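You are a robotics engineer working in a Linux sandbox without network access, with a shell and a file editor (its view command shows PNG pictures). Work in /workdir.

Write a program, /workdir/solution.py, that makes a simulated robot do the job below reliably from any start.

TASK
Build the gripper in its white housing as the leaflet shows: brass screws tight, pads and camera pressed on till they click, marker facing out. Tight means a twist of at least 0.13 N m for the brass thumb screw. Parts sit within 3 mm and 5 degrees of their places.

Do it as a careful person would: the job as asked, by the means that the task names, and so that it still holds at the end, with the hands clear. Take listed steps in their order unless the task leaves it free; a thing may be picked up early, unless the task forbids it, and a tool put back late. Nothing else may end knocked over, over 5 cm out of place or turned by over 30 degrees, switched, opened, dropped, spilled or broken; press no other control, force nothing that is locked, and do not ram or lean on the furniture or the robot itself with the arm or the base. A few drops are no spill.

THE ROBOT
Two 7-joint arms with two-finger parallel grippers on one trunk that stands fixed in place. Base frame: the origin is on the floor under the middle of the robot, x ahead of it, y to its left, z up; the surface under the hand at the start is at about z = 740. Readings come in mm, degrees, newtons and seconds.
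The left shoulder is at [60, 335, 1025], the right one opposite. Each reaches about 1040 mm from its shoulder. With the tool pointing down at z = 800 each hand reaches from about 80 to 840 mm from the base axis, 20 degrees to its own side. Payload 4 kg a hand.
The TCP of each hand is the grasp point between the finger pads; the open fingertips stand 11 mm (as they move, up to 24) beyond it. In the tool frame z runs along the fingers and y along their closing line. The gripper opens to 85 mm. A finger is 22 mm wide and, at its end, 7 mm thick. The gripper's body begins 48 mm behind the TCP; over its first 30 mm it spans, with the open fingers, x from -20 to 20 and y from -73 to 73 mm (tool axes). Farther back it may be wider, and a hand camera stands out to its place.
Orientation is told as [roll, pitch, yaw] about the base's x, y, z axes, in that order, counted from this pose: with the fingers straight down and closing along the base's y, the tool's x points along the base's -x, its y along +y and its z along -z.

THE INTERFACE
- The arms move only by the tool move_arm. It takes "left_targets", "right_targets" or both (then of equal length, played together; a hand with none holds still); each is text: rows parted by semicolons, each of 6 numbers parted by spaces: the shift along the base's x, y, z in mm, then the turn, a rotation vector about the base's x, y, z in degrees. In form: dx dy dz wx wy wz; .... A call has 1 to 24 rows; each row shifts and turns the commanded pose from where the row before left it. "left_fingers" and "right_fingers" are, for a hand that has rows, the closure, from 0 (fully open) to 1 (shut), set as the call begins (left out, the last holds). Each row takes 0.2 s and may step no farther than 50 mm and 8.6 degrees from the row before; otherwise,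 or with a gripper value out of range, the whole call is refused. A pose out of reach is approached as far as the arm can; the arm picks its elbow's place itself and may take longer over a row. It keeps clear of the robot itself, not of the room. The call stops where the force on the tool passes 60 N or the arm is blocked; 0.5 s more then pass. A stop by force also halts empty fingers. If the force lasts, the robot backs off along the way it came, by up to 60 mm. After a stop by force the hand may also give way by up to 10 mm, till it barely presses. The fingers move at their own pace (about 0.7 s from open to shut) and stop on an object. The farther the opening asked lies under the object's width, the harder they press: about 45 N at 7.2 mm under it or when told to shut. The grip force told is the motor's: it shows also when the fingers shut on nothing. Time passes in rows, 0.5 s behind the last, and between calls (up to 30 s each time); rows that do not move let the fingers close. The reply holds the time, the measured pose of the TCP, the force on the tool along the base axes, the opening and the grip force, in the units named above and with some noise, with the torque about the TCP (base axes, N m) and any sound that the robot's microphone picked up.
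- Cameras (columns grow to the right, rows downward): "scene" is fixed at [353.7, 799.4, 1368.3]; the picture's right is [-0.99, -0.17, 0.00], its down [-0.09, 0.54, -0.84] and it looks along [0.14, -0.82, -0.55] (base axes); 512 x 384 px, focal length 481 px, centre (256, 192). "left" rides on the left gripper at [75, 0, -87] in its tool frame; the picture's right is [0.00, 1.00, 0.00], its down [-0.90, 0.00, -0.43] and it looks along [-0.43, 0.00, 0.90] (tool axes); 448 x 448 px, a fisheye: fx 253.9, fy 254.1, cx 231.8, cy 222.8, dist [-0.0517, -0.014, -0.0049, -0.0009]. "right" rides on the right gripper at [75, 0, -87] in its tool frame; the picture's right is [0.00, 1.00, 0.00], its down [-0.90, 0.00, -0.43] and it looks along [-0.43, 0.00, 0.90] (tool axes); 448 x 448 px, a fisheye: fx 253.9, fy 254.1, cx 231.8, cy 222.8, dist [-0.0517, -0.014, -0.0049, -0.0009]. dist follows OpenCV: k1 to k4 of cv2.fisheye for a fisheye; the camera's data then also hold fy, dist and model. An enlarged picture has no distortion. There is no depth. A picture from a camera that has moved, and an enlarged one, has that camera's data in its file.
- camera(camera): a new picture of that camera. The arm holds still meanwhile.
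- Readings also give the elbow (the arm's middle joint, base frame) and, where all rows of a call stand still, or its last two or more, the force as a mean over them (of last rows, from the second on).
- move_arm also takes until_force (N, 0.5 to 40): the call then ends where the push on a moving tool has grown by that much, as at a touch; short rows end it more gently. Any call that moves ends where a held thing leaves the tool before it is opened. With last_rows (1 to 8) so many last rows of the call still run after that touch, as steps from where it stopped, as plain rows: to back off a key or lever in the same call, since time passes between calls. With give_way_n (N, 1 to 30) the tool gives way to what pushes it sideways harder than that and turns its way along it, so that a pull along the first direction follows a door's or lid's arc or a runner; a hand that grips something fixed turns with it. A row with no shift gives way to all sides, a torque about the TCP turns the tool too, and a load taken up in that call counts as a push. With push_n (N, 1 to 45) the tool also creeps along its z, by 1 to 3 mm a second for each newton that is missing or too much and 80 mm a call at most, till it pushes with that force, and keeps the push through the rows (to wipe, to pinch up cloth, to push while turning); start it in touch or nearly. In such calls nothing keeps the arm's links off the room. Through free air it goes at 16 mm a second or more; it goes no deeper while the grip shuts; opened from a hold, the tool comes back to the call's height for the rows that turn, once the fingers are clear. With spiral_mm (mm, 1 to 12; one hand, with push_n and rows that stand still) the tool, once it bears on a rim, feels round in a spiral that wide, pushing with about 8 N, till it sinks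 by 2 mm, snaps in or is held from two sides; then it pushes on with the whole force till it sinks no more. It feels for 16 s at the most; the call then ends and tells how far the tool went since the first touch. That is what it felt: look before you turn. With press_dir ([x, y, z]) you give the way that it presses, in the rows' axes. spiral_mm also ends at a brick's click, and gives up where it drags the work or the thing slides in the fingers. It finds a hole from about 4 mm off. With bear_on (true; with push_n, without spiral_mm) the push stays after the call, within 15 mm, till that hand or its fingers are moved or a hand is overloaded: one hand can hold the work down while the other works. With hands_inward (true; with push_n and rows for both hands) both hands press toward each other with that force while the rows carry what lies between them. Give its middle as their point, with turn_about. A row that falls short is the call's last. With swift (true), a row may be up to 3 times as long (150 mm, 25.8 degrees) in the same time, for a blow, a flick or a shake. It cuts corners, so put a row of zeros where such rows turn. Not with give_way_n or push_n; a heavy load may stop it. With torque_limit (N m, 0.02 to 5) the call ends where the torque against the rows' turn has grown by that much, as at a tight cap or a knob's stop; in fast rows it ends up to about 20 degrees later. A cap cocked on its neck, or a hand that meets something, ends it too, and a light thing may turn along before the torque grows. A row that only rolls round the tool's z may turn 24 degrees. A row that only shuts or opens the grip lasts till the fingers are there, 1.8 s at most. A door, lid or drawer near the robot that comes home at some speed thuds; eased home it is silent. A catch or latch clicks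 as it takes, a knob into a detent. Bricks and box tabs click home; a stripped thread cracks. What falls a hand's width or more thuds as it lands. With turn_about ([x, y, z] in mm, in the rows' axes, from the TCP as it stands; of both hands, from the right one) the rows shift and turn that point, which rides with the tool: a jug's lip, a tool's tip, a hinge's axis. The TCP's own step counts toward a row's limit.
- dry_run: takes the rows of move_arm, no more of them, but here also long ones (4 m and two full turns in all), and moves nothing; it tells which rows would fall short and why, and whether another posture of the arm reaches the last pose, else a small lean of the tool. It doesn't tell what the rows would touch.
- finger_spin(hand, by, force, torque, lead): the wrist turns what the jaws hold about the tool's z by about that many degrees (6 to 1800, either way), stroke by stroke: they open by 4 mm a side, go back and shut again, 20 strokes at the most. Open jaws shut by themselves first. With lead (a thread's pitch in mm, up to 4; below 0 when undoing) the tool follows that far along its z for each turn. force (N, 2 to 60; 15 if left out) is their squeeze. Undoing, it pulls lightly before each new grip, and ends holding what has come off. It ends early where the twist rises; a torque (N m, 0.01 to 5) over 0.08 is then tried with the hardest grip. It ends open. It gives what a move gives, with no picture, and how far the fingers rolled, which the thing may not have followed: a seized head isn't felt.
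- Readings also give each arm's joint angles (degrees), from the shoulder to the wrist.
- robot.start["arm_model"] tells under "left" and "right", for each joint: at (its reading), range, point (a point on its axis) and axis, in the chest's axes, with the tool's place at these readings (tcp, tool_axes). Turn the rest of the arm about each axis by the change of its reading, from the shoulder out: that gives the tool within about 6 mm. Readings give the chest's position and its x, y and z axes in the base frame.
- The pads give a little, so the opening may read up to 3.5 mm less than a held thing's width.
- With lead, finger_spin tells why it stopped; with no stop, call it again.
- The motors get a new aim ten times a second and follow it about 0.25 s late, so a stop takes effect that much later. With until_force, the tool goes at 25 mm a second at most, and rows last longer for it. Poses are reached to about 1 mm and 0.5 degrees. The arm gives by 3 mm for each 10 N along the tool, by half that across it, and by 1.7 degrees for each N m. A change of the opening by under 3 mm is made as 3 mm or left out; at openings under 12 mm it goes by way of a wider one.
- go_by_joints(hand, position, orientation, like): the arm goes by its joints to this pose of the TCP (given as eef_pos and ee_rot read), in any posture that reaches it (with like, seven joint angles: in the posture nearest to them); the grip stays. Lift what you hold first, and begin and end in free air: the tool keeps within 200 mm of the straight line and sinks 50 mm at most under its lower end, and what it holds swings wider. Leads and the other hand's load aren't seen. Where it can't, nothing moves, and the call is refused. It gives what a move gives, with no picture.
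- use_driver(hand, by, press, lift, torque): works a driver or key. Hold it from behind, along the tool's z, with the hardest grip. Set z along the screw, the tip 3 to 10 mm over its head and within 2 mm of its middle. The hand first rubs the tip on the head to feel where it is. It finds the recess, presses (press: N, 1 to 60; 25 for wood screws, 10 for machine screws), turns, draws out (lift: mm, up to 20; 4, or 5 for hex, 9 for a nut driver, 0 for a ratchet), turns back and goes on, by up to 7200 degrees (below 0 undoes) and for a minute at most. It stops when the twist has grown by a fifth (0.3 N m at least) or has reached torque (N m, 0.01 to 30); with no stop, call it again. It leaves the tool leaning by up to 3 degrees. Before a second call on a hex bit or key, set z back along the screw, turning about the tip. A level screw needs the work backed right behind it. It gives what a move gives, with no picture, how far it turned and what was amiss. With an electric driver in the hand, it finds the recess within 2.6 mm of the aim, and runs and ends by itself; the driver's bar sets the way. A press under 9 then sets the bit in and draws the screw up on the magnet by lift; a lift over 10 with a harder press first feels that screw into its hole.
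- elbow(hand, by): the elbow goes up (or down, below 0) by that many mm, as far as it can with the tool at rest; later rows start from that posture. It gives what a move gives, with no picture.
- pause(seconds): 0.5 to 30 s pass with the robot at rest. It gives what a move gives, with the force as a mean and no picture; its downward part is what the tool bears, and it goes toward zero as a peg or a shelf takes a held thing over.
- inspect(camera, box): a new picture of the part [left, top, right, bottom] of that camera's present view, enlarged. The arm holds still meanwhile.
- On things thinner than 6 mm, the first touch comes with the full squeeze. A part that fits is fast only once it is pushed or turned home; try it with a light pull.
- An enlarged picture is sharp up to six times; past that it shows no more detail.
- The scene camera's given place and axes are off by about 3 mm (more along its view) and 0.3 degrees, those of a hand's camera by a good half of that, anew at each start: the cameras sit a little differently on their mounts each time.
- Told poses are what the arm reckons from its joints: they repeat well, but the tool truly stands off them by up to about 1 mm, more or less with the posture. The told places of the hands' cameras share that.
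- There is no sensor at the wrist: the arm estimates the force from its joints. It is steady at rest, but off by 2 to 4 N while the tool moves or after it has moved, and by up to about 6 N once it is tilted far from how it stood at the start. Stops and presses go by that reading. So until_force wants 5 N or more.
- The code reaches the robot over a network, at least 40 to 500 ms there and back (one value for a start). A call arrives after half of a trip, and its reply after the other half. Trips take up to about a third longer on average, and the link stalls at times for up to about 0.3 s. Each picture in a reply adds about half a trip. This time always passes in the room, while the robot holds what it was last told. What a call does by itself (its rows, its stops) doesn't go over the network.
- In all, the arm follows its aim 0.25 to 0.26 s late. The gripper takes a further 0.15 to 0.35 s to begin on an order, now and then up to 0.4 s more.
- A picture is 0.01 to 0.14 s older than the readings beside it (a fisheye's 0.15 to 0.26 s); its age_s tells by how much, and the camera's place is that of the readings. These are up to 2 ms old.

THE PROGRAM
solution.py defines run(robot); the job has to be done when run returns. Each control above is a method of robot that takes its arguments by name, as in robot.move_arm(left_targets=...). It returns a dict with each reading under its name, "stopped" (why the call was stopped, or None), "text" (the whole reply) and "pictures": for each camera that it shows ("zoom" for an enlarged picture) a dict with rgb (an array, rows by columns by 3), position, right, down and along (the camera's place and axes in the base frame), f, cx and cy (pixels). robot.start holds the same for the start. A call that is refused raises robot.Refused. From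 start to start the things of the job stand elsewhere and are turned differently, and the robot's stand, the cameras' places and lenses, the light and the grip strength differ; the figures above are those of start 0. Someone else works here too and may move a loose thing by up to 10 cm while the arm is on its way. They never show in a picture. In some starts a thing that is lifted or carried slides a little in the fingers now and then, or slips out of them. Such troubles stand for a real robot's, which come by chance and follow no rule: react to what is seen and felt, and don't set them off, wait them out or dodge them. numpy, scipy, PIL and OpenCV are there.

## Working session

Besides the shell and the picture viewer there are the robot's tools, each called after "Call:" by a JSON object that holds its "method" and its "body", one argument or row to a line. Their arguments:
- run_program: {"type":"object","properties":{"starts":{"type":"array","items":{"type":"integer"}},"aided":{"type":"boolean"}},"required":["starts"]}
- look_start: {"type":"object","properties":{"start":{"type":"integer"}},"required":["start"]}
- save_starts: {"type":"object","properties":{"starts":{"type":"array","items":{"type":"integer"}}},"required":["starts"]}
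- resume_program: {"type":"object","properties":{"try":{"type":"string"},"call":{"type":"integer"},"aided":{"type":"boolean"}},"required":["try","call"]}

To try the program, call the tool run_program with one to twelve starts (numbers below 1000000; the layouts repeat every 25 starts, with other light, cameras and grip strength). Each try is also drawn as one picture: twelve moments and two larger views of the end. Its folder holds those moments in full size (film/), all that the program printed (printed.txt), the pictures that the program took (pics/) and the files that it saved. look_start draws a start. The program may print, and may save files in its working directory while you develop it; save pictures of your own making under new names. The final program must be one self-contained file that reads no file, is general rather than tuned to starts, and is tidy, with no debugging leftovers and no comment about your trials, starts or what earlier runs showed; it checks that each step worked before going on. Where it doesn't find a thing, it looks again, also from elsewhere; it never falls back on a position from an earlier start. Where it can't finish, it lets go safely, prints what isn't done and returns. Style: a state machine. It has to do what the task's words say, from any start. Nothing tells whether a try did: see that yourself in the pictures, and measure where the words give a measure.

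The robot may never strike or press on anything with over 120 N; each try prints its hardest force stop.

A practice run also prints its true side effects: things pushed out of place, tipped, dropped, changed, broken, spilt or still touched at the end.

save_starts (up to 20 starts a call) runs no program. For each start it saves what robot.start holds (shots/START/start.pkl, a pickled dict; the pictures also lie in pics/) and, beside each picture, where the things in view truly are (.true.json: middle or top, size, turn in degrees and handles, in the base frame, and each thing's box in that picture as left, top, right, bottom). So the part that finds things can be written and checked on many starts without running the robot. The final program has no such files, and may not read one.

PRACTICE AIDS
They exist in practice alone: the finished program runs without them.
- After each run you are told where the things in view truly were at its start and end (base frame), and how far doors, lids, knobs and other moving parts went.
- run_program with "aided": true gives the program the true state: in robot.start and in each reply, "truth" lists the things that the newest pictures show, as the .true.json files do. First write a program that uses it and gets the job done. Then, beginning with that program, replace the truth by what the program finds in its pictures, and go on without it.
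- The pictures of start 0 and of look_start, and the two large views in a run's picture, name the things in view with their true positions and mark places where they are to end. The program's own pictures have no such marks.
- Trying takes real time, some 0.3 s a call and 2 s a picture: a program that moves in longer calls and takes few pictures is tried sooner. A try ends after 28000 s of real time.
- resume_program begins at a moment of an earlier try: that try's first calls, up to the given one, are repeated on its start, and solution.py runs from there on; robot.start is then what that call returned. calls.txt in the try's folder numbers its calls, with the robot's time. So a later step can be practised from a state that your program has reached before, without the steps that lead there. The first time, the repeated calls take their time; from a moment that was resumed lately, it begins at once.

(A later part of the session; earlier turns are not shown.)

```bash
cd /workdir && cat src/d_hand.py src/f_calib.py
```

```text
# ----------------------------------------------------------------------------------------------
# One arm with its gripper and its camera.
# ----------------------------------------------------------------------------------------------

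DOWN = np.diag([-1.0, 1.0, -1.0])
UPPER_ARM, FOREARM, WRIST_LENGTH = 420.8, 314.4, 309.5
LONGEST_REACH, SHORTEST_REACH = 728.0, 270.0
LEAST_BEND, MOST_BEND = 13.0, 112.0
ELBOW_UP = (-23, 6, 0, 97, 0, 76, 114)
FULL_OPENING = 85.0
STILL = np.zeros(6)


class Trouble(Exception):
    """A step did not go as planned."""


def tool_rotation(yaw, lean=(0.0, 0.0)):
    """Fingers down, turned by yaw, then leaned by a level rotation vector."""
    return Rotation.from_rotvec([*lean, 0], degrees=True).as_matrix() @ turn(z=yaw) @ DOWN


def tool_yaw(T):
    return np.degrees(np.arctan2(-T[..., 1, 0] - T[..., 0, 1], T[..., 1, 1] - T[..., 0, 0]))


def tool_lean(T):
    return unit(np.array([T[1, 2], -T[0, 2]])) * (180 - tilt_of(T))


def bearing(v):
    return np.degrees(np.arctan2(v[..., 1], v[..., 0]))


def shift(x=0.0, y=0.0, z=0.0):
    return np.array([x, y, z, 0, 0, 0], float)


def as_text(rows):
    return "; ".join(" ".join(f"{value:.3f}" for value in row) for row in rows)


class Hand:
    """Its poses are in the base frame at first, and in the housing's frame once that has been measured."""

    def __init__(self, robot, side):
        self.robot, self.side = robot, side
        self.sign = 1 if side == "left" else -1
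        self.shoulder = np.add((60, self.sign * 335, 0), robot.start["chest position"])
        self.home = pose((380, self.sign * 470, 1060), tool_rotation(self.sign * 90))
        self.lens = robot.start["pictures"][side]
        self.frame = np.eye(4)
        self.twisted = True         # the arm may be out of its usual posture
        self.note(robot.start)
        self.aim = self.tool.copy()
        self.told_mount = inv(self.tool) @ self.told_camera(self.lens)
        self.mount = self.told_mount.copy()
        self.mat_tint = None
        self.rested = True
        self.snapped = False

    def adopt(self, frame):
        self.frame = frame
        self.tool, self.aim, self.home = (inv(frame) @ T for T in (self.tool, self.aim, self.home))
        self.shoulder = apply(inv(frame), self.shoulder)

    def told_camera(self, picture):
        axes = np.c_[picture["right"], picture["down"], picture["along"]]
        return inv(self.frame) @ pose(picture["position"], Rotation.from_matrix(axes).as_matrix())

    def note(self, reply):
        self.tool = inv(self.frame) @ pose(reply[self.side + "_eef_pos"], turn(*reply[self.side + "_ee_rot"]) @ DOWN)
        self.force = np.array(reply[self.side + "_force"])
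        self.twisted |= reply[self.side + "_joint angles"][5] < 0
        self.opening = reply[self.side + "_opening"]
        self.squeeze = reply[self.side + "_finger_force"]

    def call(self, control, **arguments):
        reply = getattr(self.robot, control)(**arguments)
        if self.side + "_eef_pos" in reply:
            self.note(reply)
        self.snapped |= bool(re.search("heard:.*(snap|click)", reply["text"]))
        return reply

    def rest(self, seconds=0.5):
        """Lets the arm come to rest; when it is free, that also shows where it was last told to be."""
        self.call("pause", seconds=seconds)
        if not self.rested and norm(self.force) < 5:
            error = step_between(self.aim, self.tool)
            self.aim = nudged(self.aim, error * (0.8 if norm(error[:3]) > 1.5 else 0.3))
        self.rested = True

    # Reach

    def arm_span(self, T):
        """From the shoulder to the wrist; T may be a stack of poses, here and in the next two."""
        return T[..., :3, 3] - WRIST_LENGTH * T[..., :3, 2] - self.shoulder

    def winding(self, T):
        """How far round its range, 0 to 360, the wrist stands; at 180 the camera is away from the shoulder."""
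        return self.sign * (tool_yaw(T) - bearing(self.arm_span(T))) % 360

    def wrist(self, T):
        """With the elbow up: how far the wrist is bent, the level axis of that bend, and how far the hand is twisted."""
        length = np.linalg.norm(self.arm_span(T), axis=-1, keepdims=True)
        ahead = unit(self.arm_span(T))
        across = unit(np.cross(UP, ahead))
        droop = np.arccos(np.clip((length ** 2 + FOREARM ** 2 - UPPER_ARM ** 2) / (2 * length * FOREARM), -1, 1))
        forearm = ahead * np.cos(droop) + np.cross(across, ahead) * np.sin(droop)
        hinge = np.cross(forearm, T[..., :3, 2])
        bend = np.degrees(np.arctan2((hinge * across).sum(axis=-1), (forearm * T[..., :3, 2]).sum(axis=-1)))
        return bend, across, angle_between(-hinge, T[..., :3, 1])

    def strain(self, T):
        """How awkward the pose is for the arm; infinite if it is out of reach."""
        length = np.linalg.norm(self.arm_span(T), axis=-1)
        bend, _, twist = self.wrist(T)
        possible = (length > SHORTEST_REACH) & (length < LONGEST_REACH) & (bend > LEAST_BEND) & (bend < MOST_BEND)
        return np.where(possible & (twist < 150), np.maximum(length - 690, 0) / 25 + (twist / 120) ** 2
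                        + np.maximum(np.abs(bend - 63) - 37, 0) / 5, np.inf)

    def within_reach(self, T):
        """T, leaned and shifted toward the shoulder or away from it where the arm needs that."""
        for _ in range(4):
            bend, across, _ = self.wrist(T)
            excess = bend - np.clip(bend, LEAST_BEND, MOST_BEND)
            T = nudged(T, np.r_[0, 0, 0, -0.6 * excess * across])
            span_now = self.arm_span(T)
            limits = np.sqrt(np.maximum(np.square([SHORTEST_REACH, LONGEST_REACH]) - span_now[2] ** 2, 0))
            T = nudged(T, shift(*(unit(span_now[:2]) * np.clip(norm(span_now[:2]), *limits) - span_now[:2])))
            if not excess:
                break
        return T

    # Motion

    def play(self, rows, opening=None, **options):
        """One call of move_arm; keeps track of the commanded pose."""
        if opening is not None:
            options[self.side + "_fingers"] = float(np.clip(1 - opening / FULL_OPENING, 0, 1))
        in_base = (np.reshape(rows, (-1, 3)) @ self.frame[:3, :3].T).reshape(-1, 6)
        reply = self.call("move_arm", **{self.side + "_targets": as_text(in_base)}, **options)
        self.rested = False
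        for row in rows:
            self.aim = nudged(self.aim, row)
        if reply["stopped"] or "push_n" in options or "out of reach" in reply["text"]:
            self.aim = self.tool.copy()
        return reply

    def between(self, A, B, step):
        """Poses from A to B, no more than step mm or 8 degrees apart, with the wrist inside its range."""
        a, b = (np.r_[T[:3, 3], bearing(self.arm_span(T)) + self.sign * self.winding(T), tool_lean(T)] for T in (A, B))
        count = int(max(1, np.ceil(norm((b - a)[:3]) / step), np.ceil((abs(b[3] - a[3]) + norm((b - a)[4:])) / 8)))
        poses = [pose(p[:3], tool_rotation(p[3], p[4:])) for p in np.linspace(a, b, count + 1)[1:]]
        return [self.within_reach(T) for T in poses[:-1]] + [B]

    def play_poses(self, poses, opening=None, **options):
        """Returns the reply to the last call, which is the first that stops or falls short."""
        rows = [step_between(A, B) for A, B in zip([self.aim] + poses, poses)]
        for first in range(0, len(rows), 24):
            reply = self.play(rows[first:first + 24], opening, **options)
            if reply["stopped"] or "out of reach" in reply["text"]:
                break
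        return reply

    def follow(self, poses, opening=None, **options):
        """Moves through the poses, and makes up for it once if the hand ends beside the last."""
        for _ in range(2):
            trail = [self.aim] + poses
            reply = self.play_poses(poses, opening, **options)
            if reply["stopped"]:
                raise Trouble(f"the {self.side} hand stopped: {reply['stopped']}")
            if "out of reach" in reply["text"]:
                self.twisted = True
                k = np.argmin([norm(step_between(self.tool, T)) for T in trail])
                self.play_poses(self.between(self.aim, trail[k], 10.0) + trail[:k][::-1])
                raise Trouble(f"the {self.side} hand can't reach its goal")
            error = step_between(self.tool, poses[-1])
            if norm(error[:3]) < 3 and norm(error[3:]) < 2:
                return
            D('made up', error)
            self.rest()
            self.aim = self.tool.copy()
            poses = self.between(self.aim, poses[-1], 10.0)
        raise Trouble(f"the {self.side} hand is held off its goal")

    def go(self, goal, step=30.0, opening=None, **options):
        self.follow(self.between(self.aim, goal, step), opening, **options)

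    def rise(self, distance):
        self.go(self.within_reach(raised(self.aim, distance)), 8.0)

    def go_home_by_joints(self):
        """Takes up the elbow-up posture that all other moves count on; only for use high over the table."""
        self.call("go_by_joints", hand=self.side, position=(self.frame @ self.home)[:3, 3].tolist(),
                  orientation=[0, 0, self.sign * 90], like=list(ELBOW_UP))
        self.aim, self.twisted = self.home.copy(), False

    def lower(self, distance, force=6.0):
        """Straight down until a touch; the hand then bears no more than lightly."""
        count = int(np.clip(np.ceil(distance / 2), 1, 24))
        self.play([shift(z=-distance / count)] * count, until_force=force)
        if (lag := self.tool[2, 3] - self.aim[2, 3]) > 1:
            self.play([shift(z=lag - 0.5)])

    def push(self, force, **options):
        """Presses straight down, from a touch."""
        self.play([STILL] * 4, push_n=force, press_dir=[0, 0, -1], **options)

    def ease_off(self):
        """Rises until the tool follows; after a push the commanded pose lies well below the true one."""
        start = self.tool[2, 3]
        for _ in range(12):
            self.play([shift(z=2)] * (4 if self.force[2] > 12 else 2))
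            if self.tool[2, 3] > start + 1.5:
                break
        self.rest()
        self.aim = self.tool.copy()

    def set_opening(self, opening):
        self.play([STILL], opening)
        for _ in range(4):
            before = self.opening
            self.rest()
            if abs(self.opening - before) < 0.3:
                break

    # Pictures

    def fisheye_pixels(self, points):
        x, y, z = apply(inv(self.tool @ self.mount), points).T
        angle = np.arctan2(np.hypot(x, y), z)
        radius = angle * (1 + sum(k * angle ** (2 * i + 2) for i, k in enumerate(self.lens["dist"])))
        radius = radius / np.maximum(np.hypot(x, y), 1e-9)
        return np.c_[self.lens["cx"] + self.lens["f"] * x * radius, self.lens["cy"] + self.lens["fy"] * y * radius]

    def look(self, points, margin):
        """An enlarged picture that holds these points, with a margin in mm."""
        if not self.rested:
            self.rest()
        points = np.atleast_2d(points)
        pixels = self.fisheye_pixels(points)
        pad = margin * self.lens["f"] / norm(points.mean(axis=0) - (self.tool @ self.mount)[:3, 3])
        middle = (pixels.min(axis=0) + pixels.max(axis=0)) / 2
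        half = max(np.ptp(pixels, axis=0).max() / 2 + pad, 30)
        size = np.array(self.lens["rgb"].shape[1::-1])
        middle = np.clip(middle, 70, size - 70)
        box = np.r_[np.maximum(middle - half, 30), np.minimum(middle + half, size - 30)]
        picture = self.call("inspect", camera=self.side, box=[int(b) for b in box])["pictures"]["zoom"]
        tool = pose(self.tool[:3, 3], self.told_camera(picture)[:3, :3] @ self.told_mount[:3, :3].T)
        view = View(picture, tool, self.mount, self.opening, self.mat_tint)
        self.mat_tint = view.mat_tint
        return view

    def vantage(self, point, distance, winding=180.0, lean=13.0, slant=0.0):
        """A tool pose that shows the point clear of the fingers.

        It leans away from the shoulder, as nearly by 'lean' as the arm allows; 'slant' makes the camera look flatter.
        """
        outward, poses = bearing(point - self.shoulder), []
        for more in sorted(range(-36, 45, 3), key=abs):
            rotation = tool_rotation(outward + self.sign * winding, turn(z=outward)[:2, 1] * -(lean + more)) @ turn(y=-slant)
            sight = rotation @ self.mount[:3, :3] @ unit(np.array([0, -0.22, 1]))
            poses.append(pose(point - distance * sight - rotation @ self.mount[:3, 3], rotation))
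        return self.within_reach(poses[np.isfinite(self.strain(np.array(poses))).argmax()])
# ----------------------------------------------------------------------------------------------
# Finding the housing, and with it how each camera truly sits on its hand.
# ----------------------------------------------------------------------------------------------

WORK_AREA = ((630, 0), (630, 170), (630, -170), (480, 0), (480, 250), (480, -250))
MAT_HEIGHT = 740.0
HOUSING_CORNERS = np.array(list(itertools.product(span(29), span(82), (0, -20))), float)


def find_housing(hand):
    """Looks down on the work area, from one place after another."""
    height = MAT_HEIGHT - TABLE
    for x, y in WORK_AREA:
        point = np.array([x, y, height])
        hand.go(hand.vantage(point, 380), 45.0)
        view = hand.look(point, 230)
        scans = [scan(view, HOUSING, [flat(*blob, yaw) for yaw in range(-20, 21, 4)], table_grid(40, 2.5), grain=2)
                 for blob in blobs(view, LIGHT, height, 40)]
        fits = [fit([view], HOUSING, T, T, (5, 5, 5, 0.5, 0.5, 3), reach=4)
                for _, T in sorted(scans, key=lambda result: -result[0])[:4]]
        best = max(fits, key=lambda found: found.support * min(found.count, 150), default=None)
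        if best and best.support > 0.78 and best.count > 120:
            return best.pose
    raise Trouble("the housing is nowhere in sight")


def calibrate(hand, housing):
    """Sets the hand's camera mount and its own reckoning of the housing, from views all round."""
    sightings = []
    for winding, lean in ((180, 13), (250, 0), (300, 22), (180, 32), (60, 22), (110, 0)):
        hand.go(hand.vantage(housing[:3, 3], 235, winding, lean), 45.0)
        view = hand.look(apply(housing, HOUSING_CORNERS), 14)
        _, T = scan(view, HOUSING, [housing], grid((10, 1), (10, 1), (0, 1)), grain=1)
        T = fit([view], HOUSING, T, T, (5, 5, 5, 1, 1, 1), reach=3).pose
        found = fit([view], HOUSING, T, T, (5, 5, 5, 1, 1, 1), reach=1)
        if found.support > 0.7:
            sightings.append((view.tool, apply(inv(view.camera) @ found.pose, HOUSING_CORNERS)))
    if len(sightings) < 4:
        raise Trouble(f"the {hand.side} camera does not show the housing well")

    def misses(steps):
        mount, T = nudged(hand.told_mount, steps[:6]), nudged(housing, steps[6:])
        rows = [steps[:6] / (2, 2, 2, 0.25, 0.25, 0.25), nudged(housing, steps[6:])[:2, 2] / np.radians(0.1)]
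        for tool, seen in sightings:
            reckoned = apply(inv(tool @ mount) @ T, HOUSING_CORNERS)
            rows.append((reckoned[:, :2] / reckoned[:, 2:] * seen[:, 2:] - seen[:, :2]).ravel() / 0.4)
        return np.concatenate(rows)

    solution = least_squares(misses, np.zeros(12))
    hand.mount = nudged(hand.told_mount, solution.x[:6])
    hand.adopt(nudged(housing, solution.x[6:]))
    D('mount', solution.x[:6], 'rms', 0.4 * np.sqrt(np.mean(solution.fun[8:] ** 2)), 'housing', hand.frame[:3, 3], yaw_of(hand.frame), tilt_of(hand.frame))
```

```bash
cd /workdir && cat src/e_world.py
```

```text
# ----------------------------------------------------------------------------------------------
# The parts of the kit, how they are gripped and where they go; all in the housing's frame.
# ----------------------------------------------------------------------------------------------

@dataclass(frozen=True, eq=False)
class Kind:
    name: str
    shape: Shape
    period: float           # it looks the same after this turn about its z; 0 if it is round
    ways: tuple             # (yaw of the tool, width) for each way to grip it
    grip_z: float           # the middle of the grip
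    tip_z: float            # the fingertips stay above this
    seats: tuple            # (x, y, z, yaw)
    mouth: float            # the height of its origin when it begins to go in
    slack: float            # this far above its seat it is past all that could catch it
    stand: float = 0.0      # how high above the mat it is laid out
    slides: tuple = (0, -4, 4, -7, 7)    # how far from its middle it may be gripped
    lean: float = 35.0      # how far the tool may lean about the closing line

    @property
    def height(self):
        return self.shape.skin[:, 2].max()

    def alike(self, T):
        """All poses that show the part as T does."""
        return [T @ flat(0, 0, 0, yaw) for yaw in np.arange(0, 360, self.period or 15)]


def all_round(width):
    return tuple((yaw, width) for yaw in range(0, 360, 15))


def across_y(width):
    return (0, width), (180, width)


def across_x(width):
    return (90, width), (270, width)


MOTOR = Kind("motor", motor_shape(), 90, across_x(8) + across_y(8), 43, 34.5,
             ((0, 0, FLOOR - 32, 0),), mouth=FLOOR, slack=5, lean=28)
PINION = Kind("pinion", pinion_shape(), 30, all_round(16), 17, 12,
              ((0, 0, FLOOR, 0),), mouth=6.5, slack=2.5, lean=28)
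JAW = Kind("jaw", jaw_shape(), 360, across_y(8), 54, 42,
           ((0, POST_Y, FLOOR, 0), (0, -POST_Y, FLOOR, 180)), mouth=0, slack=2.5)
COVER = Kind("cover", cover_shape(), 180, across_x(58), 3, 0.4,
             ((0, 0, 0, 0),), mouth=POST_TOP, slack=1.6, stand=12, slides=(0, -20, 20, -65, 65), lean=14)
SCREW = Kind("screw", screw_shape(), 0, all_round(18), 21, 14,
             ((0, SCREW_Y, -1, 0), (0, -SCREW_Y, -1, 0)), mouth=5, slack=3, lean=28)
PAD = Kind("pad", pad_shape(), 180, across_x(22.5) + across_y(14.5), 15, 7,
           ((0, POST_Y, 37.5, 0), (0, -POST_Y, 37.5, 0)), mouth=POST_TOP, slack=6, slides=(0, -5, 5, -10, 10))
CAMERA = Kind("camera", camera_shape(), 180, across_y(42), 19, 12,
              ((TRAY_X, 0, -12.5, 0),), mouth=-8, slack=3)
MARKER = Kind("marker plate", marker_shape(), 360, across_x(8), 55, 48,
              ((SLOT_X, 0, -34.5, 0),), mouth=-24, slack=3, stand=4, lean=28)
ORDER = (MOTOR, PINION, JAW, JAW, COVER, SCREW, SCREW, PAD, PAD, CAMERA, MARKER)
LEAST_ROOM = 1.8
HOUSING, LEAFLET, MARKER_HOLDER = housing_shape(), leaflet_shape(), marker_holder_shape()
ORIGIN = np.eye(4)


@dataclass(frozen=True)
class Fallen:
    """What it takes to pick up a part that no longer stands as it was laid out."""
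    turns: tuple            # (turn about its own z, tilt) for each way it may lie
    faces: tuple            # (yaw, width, half length, bottom, top) for each pair of faces to grip


FALLEN = {
    MOTOR: Fallen(((0, 90),), ((0, 28, 13, 2, 30), (90, 28, 13, 2, 30))),
    PINION: Fallen(((15, 90), (15, 118.6), (0, 180)), ((0, 16, 0, 11, 20), (0, 28, 0, 0, 10))),
    JAW: Fallen(((180, 106.8), (-90, 90), (23, 90)), ((0, 8, 8, 12, 64), (90, 16, 4, 12, 64))),
    COVER: Fallen((), ((90, 58, 20, 0, 5),)),
    SCREW: Fallen(((0, 65), (0, 90), (0, 180)), ((0, 18, 0, 16, 25.5),)),
    PAD: Fallen(((0, 90), (90, 90), (0, 180)), ((0, 14.5, 11, 0, 22), (90, 22.5, 7, 0, 22))),
    CAMERA: Fallen(((0, 90), (90, 90), (0, 180)), ((0, 42, 11, 0, 25), (90, 22, 21, 0, 25))),
    MARKER: Fallen(((0, 90), (180, 90)), ((0, 46, 4, 0, 60), (90, 8, 23, 20, 60))),
}
# These go straight to their seats even when they have fallen; the height on them that the fingers must stay above.
UNSTEADY = {SCREW: 7.5, COVER: -0.5}


def lying(kind, rotation, level=TABLE):
    """The pose in which the part, so turned, rests at this level with its middle over the origin."""
    T = pose(-rotation @ kind.shape.middle, rotation)
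    return raised(T, level - kind.shape.heights(T).min())


def ways_to_lie(kind, level=TABLE):
    return [lying(kind, turn(y=tilt) @ turn(z=roll), level) for roll, tilt in ((0, 0), *FALLEN[kind].turns)]


@dataclass(eq=False)
class Part:
    kind: Kind
    pose: np.ndarray
    seated: bool = False
    fast: bool = False      # seated, tightened or pressed home where it needs that, and checked
    examined: bool = False  # seen from all sides since it last moved
    failed: list = field(default_factory=list)      # plans that went wrong

    @property
    def middle(self):
        return apply(self.pose, self.kind.shape.middle)

    @property
    def solids(self):
        return placed(self.kind.shape.solids, self.pose)


@dataclass
class Plan:
    hand: Hand
    grip: np.ndarray        # the tool's pose in the part's frame
    width: float
    goal: np.ndarray        # where the part goes: a seat, or a place on the mat for a change of grip
    cost: float
    detour: float = 0.0     # how far to the side the hand comes down, to get under an overhang

    @property
    def open_to_take(self):
        return min(self.width + 11, FULL_OPENING)

    @property
    def open_to_leave(self):
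        return self.width + 7


def on_table(kind, T):
    return kind.shape.heights(T).min() < TABLE + 20


def upright(kind, T):
    """Whether the part stands so that one of its usual grips will do."""
    return tilt_of(T) < 20 and T[2, 3] + kind.tip_z > TABLE + 3


def clear_height(kind, T):
    """The height of the part's origin at which it hovers over this pose."""
    return max(kind.mouth, 0) + 18 if tilt_of(T) < 20 and not on_table(kind, T) else T[2, 3] + 22


@functools.lru_cache(maxsize=None)
def grips(kind):
    """The usual ways of holding the part: the tool's poses in the part's frame, the widths and the costs."""
    found = []
    leans = [k * lean for lean in (3.5, 7, 10.5, 14, 21, 28, 35, 45) if lean <= kind.lean for k in SIDES]
    for (yaw, width), slide, lean in itertools.product(kind.ways, kind.slides, [0] + leans):
        rotation = turn(z=yaw) @ turn(y=lean) @ DOWN
        angle = np.radians(abs(lean))
        beyond = (kind.grip_z - kind.tip_z - 11 * np.sin(angle)) / np.cos(angle)
        middle = turn(z=yaw) @ (slide, 0, kind.grip_z)
        found.append((pose(middle + (beyond - tip_reach(width)) * rotation[:, 2], rotation), width,
                      abs(lean) / 7 + (lean / 14) ** 2 + 3 * abs(slide) / max(kind.slides)))
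    return tuple(np.array(column) for column in zip(*found))


@functools.lru_cache(maxsize=None)
def slanted_grips(kind, floors):
    """The same for a part that is turned on its way; each floor (up, level) is one that it rests on, in its frame."""
    found = []
    for (yaw, width, half, bottom, top), flip in itertools.product(FALLEN[kind].faces, (0, 180)):
        face = (grid((half, 1.5), (0, 1), ((top - bottom) / 2, 1)) + (top + bottom) / 2 * UP) @ turn(z=yaw).T
        widest = np.abs(kind.shape.skin @ turn(z=yaw)[:, 1]).max()
        bounds = np.array(floors + (((*UP, bottom),) if widest > width / 2 + 1 else ()))
        skin = gripper_skin(round(min(width + 11, FULL_OPENING)))
        for lean in range(-180, 180, 5):
            rotation = turn(z=yaw + flip) @ turn(y=lean) @ DOWN
            leans = angle_between(np.array(floors)[:, :3], -rotation[:, 2])
            if leans.max() > 60:
                continue
            places = face.mean(axis=0) + grid((35, 1), (0, 1), (40, 1)) @ rotation.T
            lowest = (skin @ rotation.T @ bounds[:, :3].T - np.where(skin[:, 2:] > -30, 1.5, 16)).min(axis=0)
            places = places[(places @ bounds[:, :3].T + lowest > bounds[:, 3]).all(axis=1)]
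            local = (face - places[:, None]) @ rotation[:, ::2] - (0, tip_reach(width) - 15)
            touched = (np.abs(local) < (10, 14)).all(axis=2)[..., None]
            count = np.maximum(touched.sum(axis=1), 1)
            centre = (local * touched).sum(axis=1) / count
            spread = np.sqrt((((local - centre[:, None]) ** 2 * touched).sum(axis=1) / count).sum(axis=1))
            off_centre = np.linalg.norm(centre - (0, 6), axis=1) + np.linalg.norm(centre - local.mean(axis=1), axis=1)
            costs = np.where(spread > 1.5, 8 / np.maximum(spread, 1) + off_centre / 20, np.inf)
            if np.isfinite(costs).any():
                found.append((pose(places[costs.argmin()], rotation), width, costs.min() + np.sum(leans / 20 + (leans / 30) ** 2)))
    return tuple(np.array(column) for column in zip(*found))


def grips_for(kind, start, goal):
    if upright(kind, start) and upright(kind, goal):
        return grips(kind)
    if not on_table(kind, goal) and kind not in UNSTEADY:
        return ()
    floors = [(*start[2, :3], kind.shape.heights(start).min() - start[2, 3]),
              (*goal[2, :3], TABLE - goal[2, 3]) if on_table(kind, goal) else (*UP, UNSTEADY[kind])]
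    return slanted_grips(kind, tuple(map(tuple, np.round(floors, 2))))


def way_out(take, detour, height):
    """Poses from the grip on a loose part, first aside between the fingers' planes and then up."""
    aside = nudged(take, shift(*(detour * unit(take[:2, 0])), 2))
    return ([aside] if detour else []) + [raised(aside, height)]


class World:
    """What is known of the things on the table."""

    def __init__(self):
        self.parts, self.fixtures = [], {HOUSING: ORIGIN}
        self.mat = MatMap()

    def solids(self, *without):
        return joined([placed(shape.solids, T) for shape, T in self.fixtures.items() if shape not in without]
                      + [part.solids for part in self.parts if part not in without])

    def loose(self, kind):
        return [part for part in self.parts if part.kind is kind and not part.seated]

    def seated(self, kind):
        return [part for part in self.parts if part.kind is kind and part.seated]

    def missing(self):
        kinds = list(ORDER)
        for part in self.parts:
            kinds.remove(part.kind)
        return kinds

    def free_seats(self, kind):
        seats = [flat(*seat) for seat in kind.seats]
        seats = [T for T in seats if all(norm(T[:2, 3] - part.pose[:2, 3]) > 20 for part in self.seated(kind))]
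        return [T for seat in seats for T in kind.alike(seat)]

    def room_to_take(self, part, plan, solids):
        """How clear the hand stays on its way to the part, and the detour that this needs."""
        take, skin = part.pose @ plan.grip, gripper_skin(round(plan.open_to_take))
        if not on_table(part.kind, part.pose):
            skin = gripper_skin(round(plan.open_to_leave))
            return min(gap(apply(raised(take, height), skin), solids) for height in (0, 20, 50)) + LEAST_ROOM, 0.0
        at_grip = gap(apply(take, skin), solids)
        if at_grip < LEAST_ROOM:
            return at_grip, 0.0
        load = apply(inv(plan.grip), part.kind.shape.skin)
        for detour in np.sign(take[:2, 0] @ take[:2, 3]) * np.array([0, 12, 24, 40]):
            way = [way_out(take, detour, height)[-1] for height in (0, 12, 25, 40, 60, 80)]
            way.append(way_out(take, detour / 2, 0)[-1])
            room = min(gap(apply(T, skin), solids) for T in way)
            if room > min(at_grip - 0.5, 6) and all(gap(apply(T, load), HOUSING.solids) > 2.5 for T in way[1:-1]):
                return min(room, at_grip), detour
        return 0.0, 0.0

    def clutter(self, take, opening):
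        """The share of the fingertips that would come down low where no bare mat was seen."""
        points = apply(take, gripper_skin(round(opening)))
        low = points[points[:, 2] < TABLE + 17]
        return 1 - self.mat.bare(low).mean() if len(low) else 0.0

    def plan(self, part, hands, goals, tolls=0.0):
        """The cheapest way to take the part to one of the goals without a change of grip, or None."""
        options = grips_for(part.kind, part.pose, goals[0])
        if not options:
            return None
        poses, widths, costs = options
        take, above = part.pose @ poses, pose(UP) - ORIGIN
        leave = np.array(goals)[:, None] @ poses
        lifts = np.array([clear_height(part.kind, T) - T[2, 3] + 7 for T in goals])[:, None, None, None]
        totals = np.array([costs + np.maximum(hand.strain(take), hand.strain(take + 45 * above))
                           + np.maximum(hand.strain(leave), hand.strain(leave + lifts * above)) for hand in hands])
        totals += np.reshape(tolls, (-1, 1))
        for failed in part.failed:
            alike = (poses[:, :3, :3] * failed.grip[:3, :3]).sum(axis=(1, 2)) > 2.85
            totals[[hand is failed.hand for hand in hands]] += 4 * alike
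        solids = self.solids(part)
        best, rooms = None, {}
        for h, s, g in zip(*np.unravel_index(np.argsort(totals, axis=None), totals.shape)):
            if totals[h, s, g] >= (best.cost if best else np.inf):
                break
            plan = Plan(hands[h], poses[g], widths[g], goals[s], totals[h, s, g])
            if g not in rooms:
                rooms[g] = *self.room_to_take(part, plan, solids), self.clutter(take[g], plan.open_to_take)
            room, plan.detour, clutter = rooms[g]
            plan.cost += max(10 - room, 0) ** 2 / 10 + abs(plan.detour) / 10 + 3 * clutter
            if room >= LEAST_ROOM and (not best or plan.cost < best.cost):
                skin = apply(leave[s, g], gripper_skin(round(plan.open_to_leave)))
                room = min(gap(skin + height * UP, solids) for height in (0, 20, 50))
                room -= 6 * on_table(part.kind, plan.goal)
                plan.cost += max(3 - room, 0)
                if room > 0.2 and (not best or plan.cost < best.cost):
                    best = plan
        return best

    def free_spots(self, part):
        """Places on the bare mat with room all round the part, those between the robot and the housing first."""
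        spots = grid((100, 25), (250, 25), (0, 1)) + (-140, 0, TABLE)
        round_it = table_grid(part.kind.shape.radius + 15, 4)
        round_it = round_it[np.linalg.norm(round_it, axis=1) < part.kind.shape.radius + 15]
        solids = self.solids(part)
        spots = [spot for spot in spots if self.mat.bare(spot + round_it).mean() > 0.97
                 and min(gap(spot + round_it + height * UP, solids) for height in (5, 45)) > 15]
        return sorted((spot[:2] for spot in spots), key=lambda spot: norm(spot - (-140, 0)))

    def plan_turned(self, part, hands, goals, tolls=0.0):
        """As plan; a part that stands on its head may be taken to be turned in any way that shows it alike."""
        starts = part.kind.alike(part.pose) if tilt_of(part.pose) > 170 else [part.pose]
        options = []
        for part.pose in starts[::1 + len(starts) // 13]:
            if plan := self.plan(part, hands, goals, tolls):
                options.append((plan, part.pose))
        plan, part.pose = min(options, key=lambda option: option[0].cost, default=(None, starts[0]))
        return plan

    def plan_relay(self, part, hands):
        """A way to set the part down from where it gets to its seat: upright if possible, else lying better."""
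        others = World()
        others.parts, others.fixtures, others.mat = [p for p in self.parts if p is not part], self.fixtures, self.mat
        kind, rests = part.kind, ways_to_lie(part.kind)
        places = [flat(*spot, 0, yaw) for spot in self.free_spots(part)[:20:4] for yaw in range(0, 360, 30)]
        if not places:
            return None
        if kind is SCREW and tilt_of(part.pose) > 135:
            tipped = lying(kind, turn(y=110), TABLE + 4)
            return (self.plan_turned(part, hands, [T @ tipped for T in places])
                    or self.plan_turned(part, hands, [T @ rests[-1] for T in places]))
        ends = [(self.free_seats(kind), 0.0)]
        for rest in rests[1:] if kind is SCREW and not upright(kind, part.pose) else rests:
            goals = [T @ rest for T in places]
            onward = [[others.plan(Part(kind, goal), hands, *end) for end in ends] for goal in goals]
            tolls = [min((plan.cost for plan in plans if plan), default=np.inf) for plans in onward]
            if plan := self.plan_turned(part, hands, goals, tolls):
                return plan
            ends.append((goals, tolls))
        return None

    def place_to_put(self, part, hand, in_hand):
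        """Where the held part can be set down just as it is held, or None."""
        rest, skin = lying(part.kind, (hand.tool @ in_hand)[:3, :3]), gripper_skin(round(hand.opening + 8))
        for spot, yaw in itertools.product(self.free_spots(part), (0, -30, 30, -60, 60, -90, 90)):
            goal = flat(*spot, 0, yaw) @ rest
            tool = goal @ inv(in_hand)
            if np.isfinite(hand.strain(np.array([tool, raised(tool, 30)]))).all() and gap(apply(tool, skin), self.solids(part)) > 12:
                return goal

    def route(self, hand, goal, held=None, in_hand=None, opening=None):
        """Poses to the goal: up, across at the least height that is clear, and down."""
        solids = self.solids(held)
        skin = gripper_skin(round(max(hand.opening, opening or 0)))
        if held:
            skin = np.r_[skin, apply(in_hand, held.kind.shape.skin)]
        step = 25.0 if held else 45.0
        start = hand.aim
        straight = hand.between(start, goal, 8.0)
        if len(straight) < 12 and all(gap(apply(T, skin), solids) > 9 for T in [start] + straight):
            return hand.between(start, goal, step)
        for rise in range(0, 260, 15):
            height = max(start[2, 3], goal[2, 3]) + rise
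            up, over = (hand.within_reach(raised(T, height - T[2, 3])) for T in (start, goal))
            across = [apply(T, skin) for T in [up] + hand.between(up, over, 12.0)]
            if all(points[:, 2].min() > TABLE + 25 and gap(points, solids) > 11 for points in across):
                poses = []
                for A, B in ((start, up), (up, over), (over, goal)):
                    if norm(step_between(A, B)) > 0.01:
                        poses += hand.between(A, B, step) + [B, B]
                return poses[:-2] or [goal]
        raise Trouble("there is no clear way to the goal")

    def travel(self, hand, goal, held=None, in_hand=None, opening=None):
        hand.follow(self.route(hand, goal, held, in_hand, opening), opening)
```

```bash
cd /workdir && cat src/c_vision.py src/g_search.py
```

```text
# ----------------------------------------------------------------------------------------------
# Vision: a shape is first searched for by its edges and colours, then fitted to the edges.
# ----------------------------------------------------------------------------------------------

EDGE_BINS = 8
NOTHING = joined([])


def ramp(value, low, high):
    return np.clip((value - low) / (high - low), 0, 1)


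def tints(image):
    """Redness, blueness and brightness, all logarithmic."""
    logs = np.log(image + 6.0)
    return logs[..., 0] - logs[..., 1], logs[..., 2] - logs[..., 1], logs.mean(axis=-1)


class View:
    """An enlarged picture from a hand's camera."""

    def __init__(self, picture, tool, mount, opening, mat_tint):
        self.rgb = np.asarray(picture["rgb"])
        self.f, self.centre = picture["f"], np.array([picture["cx"], picture["cy"]])
        self.size = np.array(self.rgb.shape[1::-1])
        self.smooth = cv2.GaussianBlur(self.rgb.astype(np.float32), (0, 0), 1.0)
        self.tool, self.camera = tool, tool @ mount
        self.fingers = placed(finger_solids(opening), tool)
        self.mat_tint = mat_tint or self.measure_mat()
        self.feature_maps = {}

    @property
    def eye(self):
        return self.camera[:3, 3]

    def measure_mat(self):
        """The redness and blueness of the green mat, which is the least red of the large areas in sight."""
        red, blue, _ = tints(self.smooth[::4, ::4])
        green = np.abs(red - np.percentile(red, 12)) < 0.04
        return np.median(red[green]), np.median(blue[green])

    def project(self, points):
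        local = apply(inv(self.camera), points)
        return self.centre + self.f * local[..., :2] / np.maximum(local[..., 2:], 1.0)

    def at_height(self, pixels, z):
        rays = np.c_[(np.atleast_2d(pixels) - self.centre) / self.f, np.ones(len(np.atleast_2d(pixels)))]
        rays = rays @ self.camera[:3, :3].T
        return self.eye + rays * ((z - self.eye[2]) / rays[:, 2])[:, None]

    def mm_per_pixel(self, point):
        return apply(inv(self.camera), point)[2] / self.f

    def shows(self, points, solids=NOTHING, border=4):
        pixels = self.project(points)
        inside = ((pixels > border) & (pixels < self.size - 1 - border)).all(axis=1)
        return inside & ~hidden(points, self.eye, solids) & ~hidden(points, self.eye, self.fingers, shrink=-0.5)

    def shades(self, points):
        u, v = np.round(self.project(points)).astype(int).T
        return self.smooth[v, u].mean(axis=1)

    def edges(self, shape, T, others):
        """The shape's edge points in sight, and the edges' normals in the picture."""
        points, directions = shape.edges(T, self.eye)
        world = apply(T, points)
        along = self.project(world + 0.1 * directions @ T[:3, :3].T) - self.project(world)
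        broadside = np.linalg.norm(along, axis=1) * self.mm_per_pixel(T[:3, 3]) > 0.02
        seen = broadside & self.shows(world, joined([placed(shape.solids, T), others]))
        return points[seen], unit(along[seen]) @ np.array([[0, 1], [-1, 0]])

    def colours(self):
        """How far each pixel has each colour, judged against the mat."""
        red, blue, bright = tints(cv2.GaussianBlur(self.smooth, (0, 0), 0.7))
        red, blue = red - self.mat_tint[0], blue - self.mat_tint[1]
        glare = ramp(self.smooth[..., 1], 215, 240) * ramp(self.smooth[..., 2], 150, 200)
        mat = ramp(np.hypot(red, 0.6 * blue), 0.17, 0.09) * (1 - glare)
        bright = bright - (np.percentile(bright[mat > 0.5], 60) if (mat > 0.5).mean() > 0.03 else np.log(100.0))
        grey = ramp(blue, -0.45, -0.25)
        light = np.maximum(glare, grey * ramp(red, 0.12, 0.2) * ramp(bright, -0.2, 0.1))
        dark = np.maximum(ramp(bright, -0.6, -1.0), grey * ramp(red, 0.14, 0.24) * ramp(bright, 0.25, -0.05))
        warm = ramp(blue, -0.25, -0.5)
        orange = warm * ramp(red, 0.58, 0.72)
        brass = warm * ramp(red, 0.76, 0.62)
        return np.array([mat, light, dark, orange, brass], np.float32)

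    def features(self, shrink):
        """At a coarser scale: the colours, then the edge strength in each direction."""
        if shrink not in self.feature_maps:
            size = tuple(np.round(self.size / shrink).astype(int))
            image = cv2.resize(np.sqrt(self.rgb.astype(np.float32)), size, interpolation=cv2.INTER_AREA)
            image = cv2.GaussianBlur(image, (0, 0), 0.7)
            across, down = (cv2.Sobel(image, cv2.CV_32F, *order) / 8 for order in ((1, 0), (0, 1)))
            angles = np.arange(EDGE_BINS) * np.pi / EDGE_BINS
            slopes = np.array([np.linalg.norm(across * np.cos(a) + down * np.sin(a), axis=2) for a in angles])
            strength = np.maximum(slopes - np.roll(slopes, EDGE_BINS // 2, axis=0), 0)
            maps = [cv2.resize(colour, size, interpolation=cv2.INTER_AREA) for colour in self.colours]
            maps += [cv2.GaussianBlur(s / (s + 0.2), (0, 0), 0.8) * 1.4 for s in strength]
            self.feature_maps[shrink] = np.array(maps, np.float32)
        return self.feature_maps[shrink]


def grid(*ranges):
    """All shifts within (half width, step) along x, y and z."""
    axes = [np.arange(-round(half / step), round(half / step) + 1) * step for half, step in ranges]
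    return np.array(list(itertools.product(*axes)), np.float32)


def table_grid(half, step=1.0):
    return grid((half, step), (half, step), (0, 1))


def scan(view, shape, starts, shifts, others=NOTHING, grain=0.7):
    """The best of the poses 'starts', each under every shift, and its score (about 0 to 1)."""
    shrink = max(1.0, round(2 * grain / view.mm_per_pixel(starts[0][:3, 3])) / 2)
    maps = view.features(shrink)
    rows, columns = maps.shape[1:]
    scale = np.array([columns, rows]) / view.size
    moves = (shifts @ view.camera[:3, :3]).astype(np.float32)
    best = 0.0, starts[0]
    for T in starts:
        points, normals = view.edges(shape, T, others)
        spots = shape.coloured(T) & view.shows(apply(T, shape.spots), joined([placed(shape.solids, T), others]))
        if len(points) < 12:
            continue
        chosen = np.linspace(0, len(points) - 1, min(len(points), 70)).astype(int)
        bins = np.round(np.arctan2(normals[chosen, 1], normals[chosen, 0]) / np.pi * EDGE_BINS).astype(int)
        channel = np.r_[len(view.colours) + bins % EDGE_BINS, shape.colours[spots]]
        weight = np.r_[np.full(len(chosen), 0.6 / max(len(chosen), 30)), np.full(spots.sum(), 0.4 / max(spots.sum(), 4))]
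        local = apply(inv(view.camera) @ T, np.r_[points[chosen], shape.spots[spots]]).astype(np.float32)
        depth = np.float32(view.f) / (local[:, 2] + moves[:, 2:])
        u, v = (np.clip(((local[:, i] + moves[:, i:i + 1]) * depth + np.float32(view.centre[i] + 0.5))
                        * np.float32(scale[i]), 0, limit - 1).astype(np.int32) for i, limit in enumerate((columns, rows)))
        scores = maps.ravel()[(channel * rows + v) * columns + u] @ weight.astype(np.float32)
        k = scores.argmax()
        if scores[k] > best[0]:
            best = float(scores[k]), pose(T[:3, 3] + shifts[k], T[:3, :3])
    return best


def nearest_edges(view, pixels, normals, reach):
    """Along each normal, the offset of the best edge within reach, and whether there is one."""
    steps = np.arange(-reach - 1, reach + 1.01, 0.5)
    tangents = normals[:, ::-1] * (1, -1)
    samples = (pixels[:, None, None] + steps[:, None, None] * normals[:, None, None]
               + np.array([-1.5, 0, 1.5])[:, None] * tangents[:, None, None]).reshape(len(pixels), -1, 2)
    profile = cv2.remap(view.smooth, samples.astype(np.float32), None, cv2.INTER_LINEAR, borderMode=cv2.BORDER_REPLICATE)
    profile = profile.reshape(len(pixels), len(steps), 3, 3).mean(axis=2)
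    slope = np.linalg.norm(profile[:, 2:] - profile[:, :-2], axis=2)
    before, here, after = slope[:, :-2], slope[:, 1:-1], slope[:, 2:]
    merit = here * ((here >= before) & (here > after)) * np.exp(-0.5 * (steps[2:-2] / reach) ** 2)
    rows, k = np.arange(len(pixels)), merit.argmax(axis=1)
    a, b, c = before[rows, k], here[rows, k], after[rows, k]
    return steps[2:-2][k] + 0.25 * (a - c) / np.minimum(a - 2 * b + c, -1e-6), merit[rows, k] > 2.5


class EdgeMatch:
    """A shape's edge points in one view, each with the nearest edge of the picture; stages run from 0 to 1."""

    def __init__(self, view, shape, T, others, reach, stage):
        scale = view.mm_per_pixel(T[:3, 3])
        self.view, self.finest = view, max(2.0, 0.25 / scale)
        self.reach = self.finest * max(reach / scale / self.finest, 1) ** (1 - stage)
        self.points, self.normals = view.edges(shape, T, others)
        self.usable = len(self.points) >= 8
        if self.usable:
            pixels = view.project(apply(T, self.points))
            offsets, self.found = nearest_edges(view, pixels, self.normals, self.reach)
            self.targets = pixels + offsets[:, None] * self.normals
            self.noise = max(0.25, 0.04 / scale) * np.sqrt(max(len(self.points), 20) / 20)

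    def misses(self, T):
        return ((self.targets - self.view.project(apply(T, self.points))) * self.normals).sum(axis=1)

    def hits(self, T):
        return self.found & (np.abs(self.misses(T)) < 0.4 * self.finest)

    def equations(self, T):
        """Weighted rows (how a step moves the point, how far it has to move)."""
        view, normals, miss = self.view, self.normals, self.misses(T)
        world = apply(T, self.points)
        local = apply(inv(view.camera), world)
        pull = np.c_[normals, -(normals * local[:, :2]).sum(axis=1) / local[:, 2]] * view.f / local[:, 2:]
        pull = pull @ view.camera[:3, :3].T
        weight = self.found / np.sqrt(1 + (3.5 * miss / self.reach) ** 2) / self.noise
        return np.c_[pull, np.radians(np.cross(world - T[:3, 3], pull)), miss] * weight[:, None]


@dataclass
class Fit:
    pose: np.ndarray
    support: float      # the share of the edge points in sight that lie on an edge of the picture
    count: int          # how many are in sight


def fit(views, shape, start, prior, sigma, others=NOTHING, axes=np.eye(3), reach=1.5):
    """Lays the shape's edges on those of the pictures; sigma says how far, along axes, the pose may be from prior."""
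    T = start
    stiffness = np.kron(np.eye(2), axes.T) / np.array(sigma, float)[:, None]
    for stage in np.linspace(0, 1, 5):
        matches = [match for view in views if (match := EdgeMatch(view, shape, T, others, reach, stage)).usable]
        if not matches:
            return Fit(start, 0.0, 0)
        for _ in range(4):
            rows = np.concatenate([match.equations(T) for match in matches]
                                  + [np.c_[stiffness, stiffness @ step_between(T, prior)]])
            T = nudged(T, np.linalg.lstsq(rows[:, :6], rows[:, 6], rcond=None)[0])
    hits = np.concatenate([match.hits(T) for match in matches])
    return Fit(T, float(hits.mean()), len(hits))


def outline_match(view, shape, T, others):
    """How much the patch of mat that the shape would hide and the patch that is hidden have in common."""
    middle = view.at_height(view.project(apply(T, shape.middle)), TABLE)[0]
    points = middle + table_grid(1.5 * shape.radius, shape.radius / 20)
    points = points[view.shows(points, others)]
    solids = placed(shape.solids, T)
    points = points[hidden(points, view.eye, solids, shrink=-7)]
    u, v = np.round(view.project(points)).astype(int).T
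    covered, expected = view.colours[MAT][v, u] < 0.5, hidden(points, view.eye, solids, shrink=0)
    return (np.sum(covered & expected) + 5) / (np.sum(covered | expected) + 10)


def blobs(view, colour, z, spacing, limit=40):
    """Places at height z where a patch of this colour stands out from what is round it."""
    scale = view.mm_per_pixel(view.at_height(view.size / 2, z)[0])
    shrink = max(1.0, 1.5 / scale)
    small = cv2.resize(view.colours[colour], None, fx=1 / shrink, fy=1 / shrink, interpolation=cv2.INTER_AREA)
    unit_px = 1 / (scale * shrink)
    response = (cv2.GaussianBlur(small, (0, 0), 0.22 * spacing * unit_px)
                - cv2.GaussianBlur(small, (0, 0), 2.2 * spacing * unit_px))
    found = []
    while len(found) < limit and response.max() > 0.2:
        v, u = np.unravel_index(response.argmax(), response.shape)
        found.append(view.at_height((np.array([u, v]) + 0.5) * shrink, z)[0])
        cv2.circle(response, (int(u), int(v)), int(spacing * unit_px), 0, -1)
    return found


class MatMap:
    """Where round the housing some view has shown bare mat."""
    HALF, STEP = 460, 2

    def __init__(self):
        self.seen = np.zeros((2 * self.HALF // self.STEP + 1,) * 2, np.float32)

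    def add(self, view):
        pixels = np.round(view.project(table_grid(self.HALF, self.STEP) + TABLE * UP)).astype(int)
        inside = ((pixels >= 0) & (pixels < view.size)).all(axis=1)
        u, v = pixels[inside].T
        self.seen.flat[inside] = np.maximum(self.seen.flat[inside], view.colours[MAT][v, u])

    def bare(self, points):
        cell = np.clip(np.round((points + self.HALF) / self.STEP).astype(int), 0, len(self.seen) - 1)
        return self.seen[cell[..., 0], cell[..., 1]]


# ----------------------------------------------------------------------------------------------
# Searching pictures of the table for the leaflet and the loose parts.
# ----------------------------------------------------------------------------------------------

KIT_AREA, HOUSING_TOP = np.array([[(-400, -400), (260, 400)], [(-45, -90), (60, 90)]])
# The colour of the patch that gives a part away, where on the part it is, and how long.
CLUES = {MOTOR: (LIGHT, (0, 0, 32), 28), PINION: (BRASS, (0, 0, 14), 24), JAW: (LIGHT, (-19, -27, 10), 62),
         COVER: (DARK, (0, 0, 5), 150), SCREW: (BRASS, (0, 0, 24), 18), PAD: (ORANGE, (0, 0, 16), 22),
         CAMERA: (DARK, (0, 0, 18), 42), MARKER: (LIGHT, (0, 0, 50), 56)}


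def good_merit(kind):
    """The marker plate's plain outline fits other things rather well, and the pinion's teeth fit nothing else."""
    return {MARKER: 0.76, PINION: 0.56}.get(kind, 0.66)


def leeway(kind, T):
    """How far a part that rests at about T may be from there."""
    return 3, 3, 0.15, 0.05, 0.05, 5 if kind.period or tilt_of(T) > 1 else 0.05


def find_leaflet(mat):
    """Its lower edge is where a stretch of the right width hides the mat from every view."""
    along = np.linspace(-LEAFLET_HALF + 6, LEAFLET_HALF - 6, 18)
    inside = [(5, y, 0) for y in along] + [(x, y, 0) for x in (12, 22, 32) for y in along[[0, -1]]]
    outside = [(-5, y, 0) for y in along] + [(x, y * 1.06, 0) for x in (6, 14, 22) for y in along[[0, -1]]]
    shifts = grid((90, 2), (200, 4), (0, 1)) + (180, 0, TABLE)
    best = 0.0, None
    for yaw in range(-16, 17):
        bare, hid = (mat.bare(shifts[:, None] + points @ turn(z=yaw).T).mean(axis=1) for points in (outside, inside))
        k = (bare - hid).argmax()
        if bare[k] - hid[k] > best[0]:
            best = bare[k] - hid[k], pose(shifts[k], turn(y=LEAFLET_LEAN, z=yaw))
    D('leaflet', best[0], best[1][:3, 3], yaw_of(best[1]))
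    return best[1] if best[0] > 0.6 else None


def hunches(view, kind, rest, solids):
    """Poses at which the kind of part may be in this view, lying as 'rest' does."""
    colour, spot, length = CLUES[kind]
    period = kind.period
    if tilt_of(rest) > 1:
        colour, spot, length = DARK if kind is MOTOR else colour, kind.shape.middle, 1.8 * kind.shape.radius
        period = 360 if tilt_of(rest) < 179 else period
    spot = apply(rest, spot)
    turns = np.arange(0, period or 1, min(300 / length, period / 5) or 1)
    area = KIT_AREA if on_table(kind, rest) else HOUSING_TOP
    for blob in blobs(view, colour, spot[2], min(length, 30 + length / 5)):
        if (area[0] < blob[:2]).all() and (blob[:2] < area[1]).all() and view.shows(blob[None], solids)[0]:
            starts = [flat(*(blob - turn(z=yaw) @ spot), yaw) @ rest for yaw in turns]
            score, T = scan(view, kind.shape, starts, table_grid(0.45 * length, 1 + length / 100), solids, grain=1.0)
            if score > 0.6:
                yield T


def merit(view, kind, T, solids):
    """How well the view bears out the part at about T, and the pose that it fits there."""
    found = fit([view], kind.shape, T, T, leeway(kind, T), solids, reach=2.0)
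    score, _ = scan(view, kind.shape, [found.pose], table_grid(0), solids)
    return (score + found.support) / 2, found.pose


def hole_misplaced(view, T, solids):
    """Whether the pad at T would show a hole in a closed face, or none in its underside; a hole is dark inside."""
    half, eye = PAD.shape.skin.max(axis=0) - PAD.shape.middle, apply(inv(T), view.eye) - PAD.shape.middle
    square = np.array([(0, a, b) for a, b in itertools.product((-1, 0, 1), repeat=2) if a or b])
    for axis in np.flatnonzero(np.abs(unit(eye)) > 0.35):
        centre = PAD.shape.middle + np.eye(3)[axis] * half * np.sign(eye)
        rim, core = (apply(T, centre + np.roll(square, axis, axis=1) * size) for size in (half - 1, half / 3))
        if view.shows(np.r_[rim, core], solids).all():
            if (np.median(view.shades(core)) < 0.8 * np.median(view.shades(rim))) != (axis == 2 and eye[2] < 0):
                return True
    return False


def verdict(views, kind, T, solids, handicap=0.0):
    """The same over all the views that show the place, and how well the outline matches; None if none does."""
    views = [view for view in views if view.shows(apply(T, kind.shape.skin), solids).mean() > 0.7]
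    if views:
        worths, poses = zip(*(merit(view, kind, T, solids) for view in views))
        outline = np.mean([outline_match(view, kind.shape, T, solids) for view, T in zip(views, poses)])
        if kind is PAD:
            handicap += 0.4 * np.mean([hole_misplaced(view, T, solids) for view, T in zip(views, poses)])
        return (max(worths) + np.median(worths)) / 2 - handicap, poses[np.argmax(worths)], outline


def leaning(views, kind, T, solids):
    """The verdict on the pose near T that fits all the views at once; a fallen part may lean on something."""
    for reach in (5, 2):
        T = fit(views, kind.shape, T, T, (4, 4, 4, 5, 5, 5), solids, reach=reach).pose
    return verdict(views, kind, raised(T, max(TABLE - kind.shape.heights(T).min(), 0)), solids, handicap=0.06)


def as_laid_out(kind, level):
    return [flat(0, 0, TABLE + kind.stand)]


def as_fallen(kind, level):
    """Every way to lie on the mat, and on the housing's top, which is at this level."""
    return as_laid_out(kind, level) + ways_to_lie(kind)[0 if kind.stand else 1:] + ways_to_lie(kind, level)


def as_propped(kind, level):
    """Those, and the ways to lean on something."""
    return as_fallen(kind, level) + [lying(kind, turn(y=tilt) @ turn(z=roll)) for tilt in (20, 45, 70, 110, 135, 160)
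                                     for roll in np.arange(0, kind.period or 1, 90)]


def find_parts(world, views, ways):
    """Adds the missing parts that the views show in one of the ways; the plainer shapes come later."""
    fallen = ways is not as_laid_out
    for kind in dict.fromkeys(world.missing()):
        rests = ways(kind, 5 * len(world.seated(COVER)))
        solids, tried, candidates = world.solids(MARKER_HOLDER if kind is MARKER else None), [], []
        for view, rest in itertools.product(views, rests):
            for T in hunches(view, kind, rest, solids):
                if all(norm(step_between(A, B) / (3, 3, 3, 7, 7, 7)) > 1 for A in kind.alike(T) for B in tried):
                    tried.append(T)
                    candidates.append(verdict(views, kind, merit(view, kind, T, solids)[1], solids))
        ranked = functools.partial(sorted, key=lambda one: -one[0] - fallen * one[2])
        if fallen and len(views) > 2:
            candidates += [leaning(views, kind, T, solids) for _, T, _ in ranked(filter(None, candidates))[:3]]
        for worth, T, outline in ranked(filter(None, candidates)):
            core = apply(T, 0.6 * kind.shape.skin + 0.4 * kind.shape.middle)
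            clear = gap(np.r_[core, apply(T, kind.shape.skin)], world.solids(MARKER_HOLDER)) > -1
            D('cand', kind.name, worth, outline, T[:3, 3], tilt_of(T), yaw_of(T), clear, kind in world.missing())
            if (worth > good_merit(kind) or fallen and worth + outline > 1.4) and clear and kind in world.missing():
                world.parts.append(Part(kind, T))
                if kind is MARKER and abs(T[2, 3] - TABLE - kind.stand) < 1.5 and upright(kind, T):
                    world.fixtures[MARKER_HOLDER] = T


def print_is_on_front(view, T, solids):
    """Whether the marker plate at T has its print on its -x face; a print has a black frame inside a white rim."""
    face = np.sign(apply(inv(T), view.eye)[0])
    sides = [(k, along) for k in SIDES for along in np.linspace(-0.6, 0.6, 9)] + [(along, 1) for along in (-0.5, 0, 0.5)]
    frame, rim = (apply(T, [(4.2 * face, size * y, MARKER_MIDDLE + size * z) for y, z in sides])
                  for size in (MARKER_HALF - 2.5, MARKER_HALF + 2.5))
    seen = view.shows(frame, solids) & view.shows(rim, solids)
    if seen.sum() < 8:
        raise Trouble("the marker plate's face is not in sight")
    frame, rim = view.shades(frame[seen]), view.shades(rim[seen])
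    D('print', face, np.median(frame / rim))
    return (np.median(frame / rim) < 0.6) == (face < 0)
```

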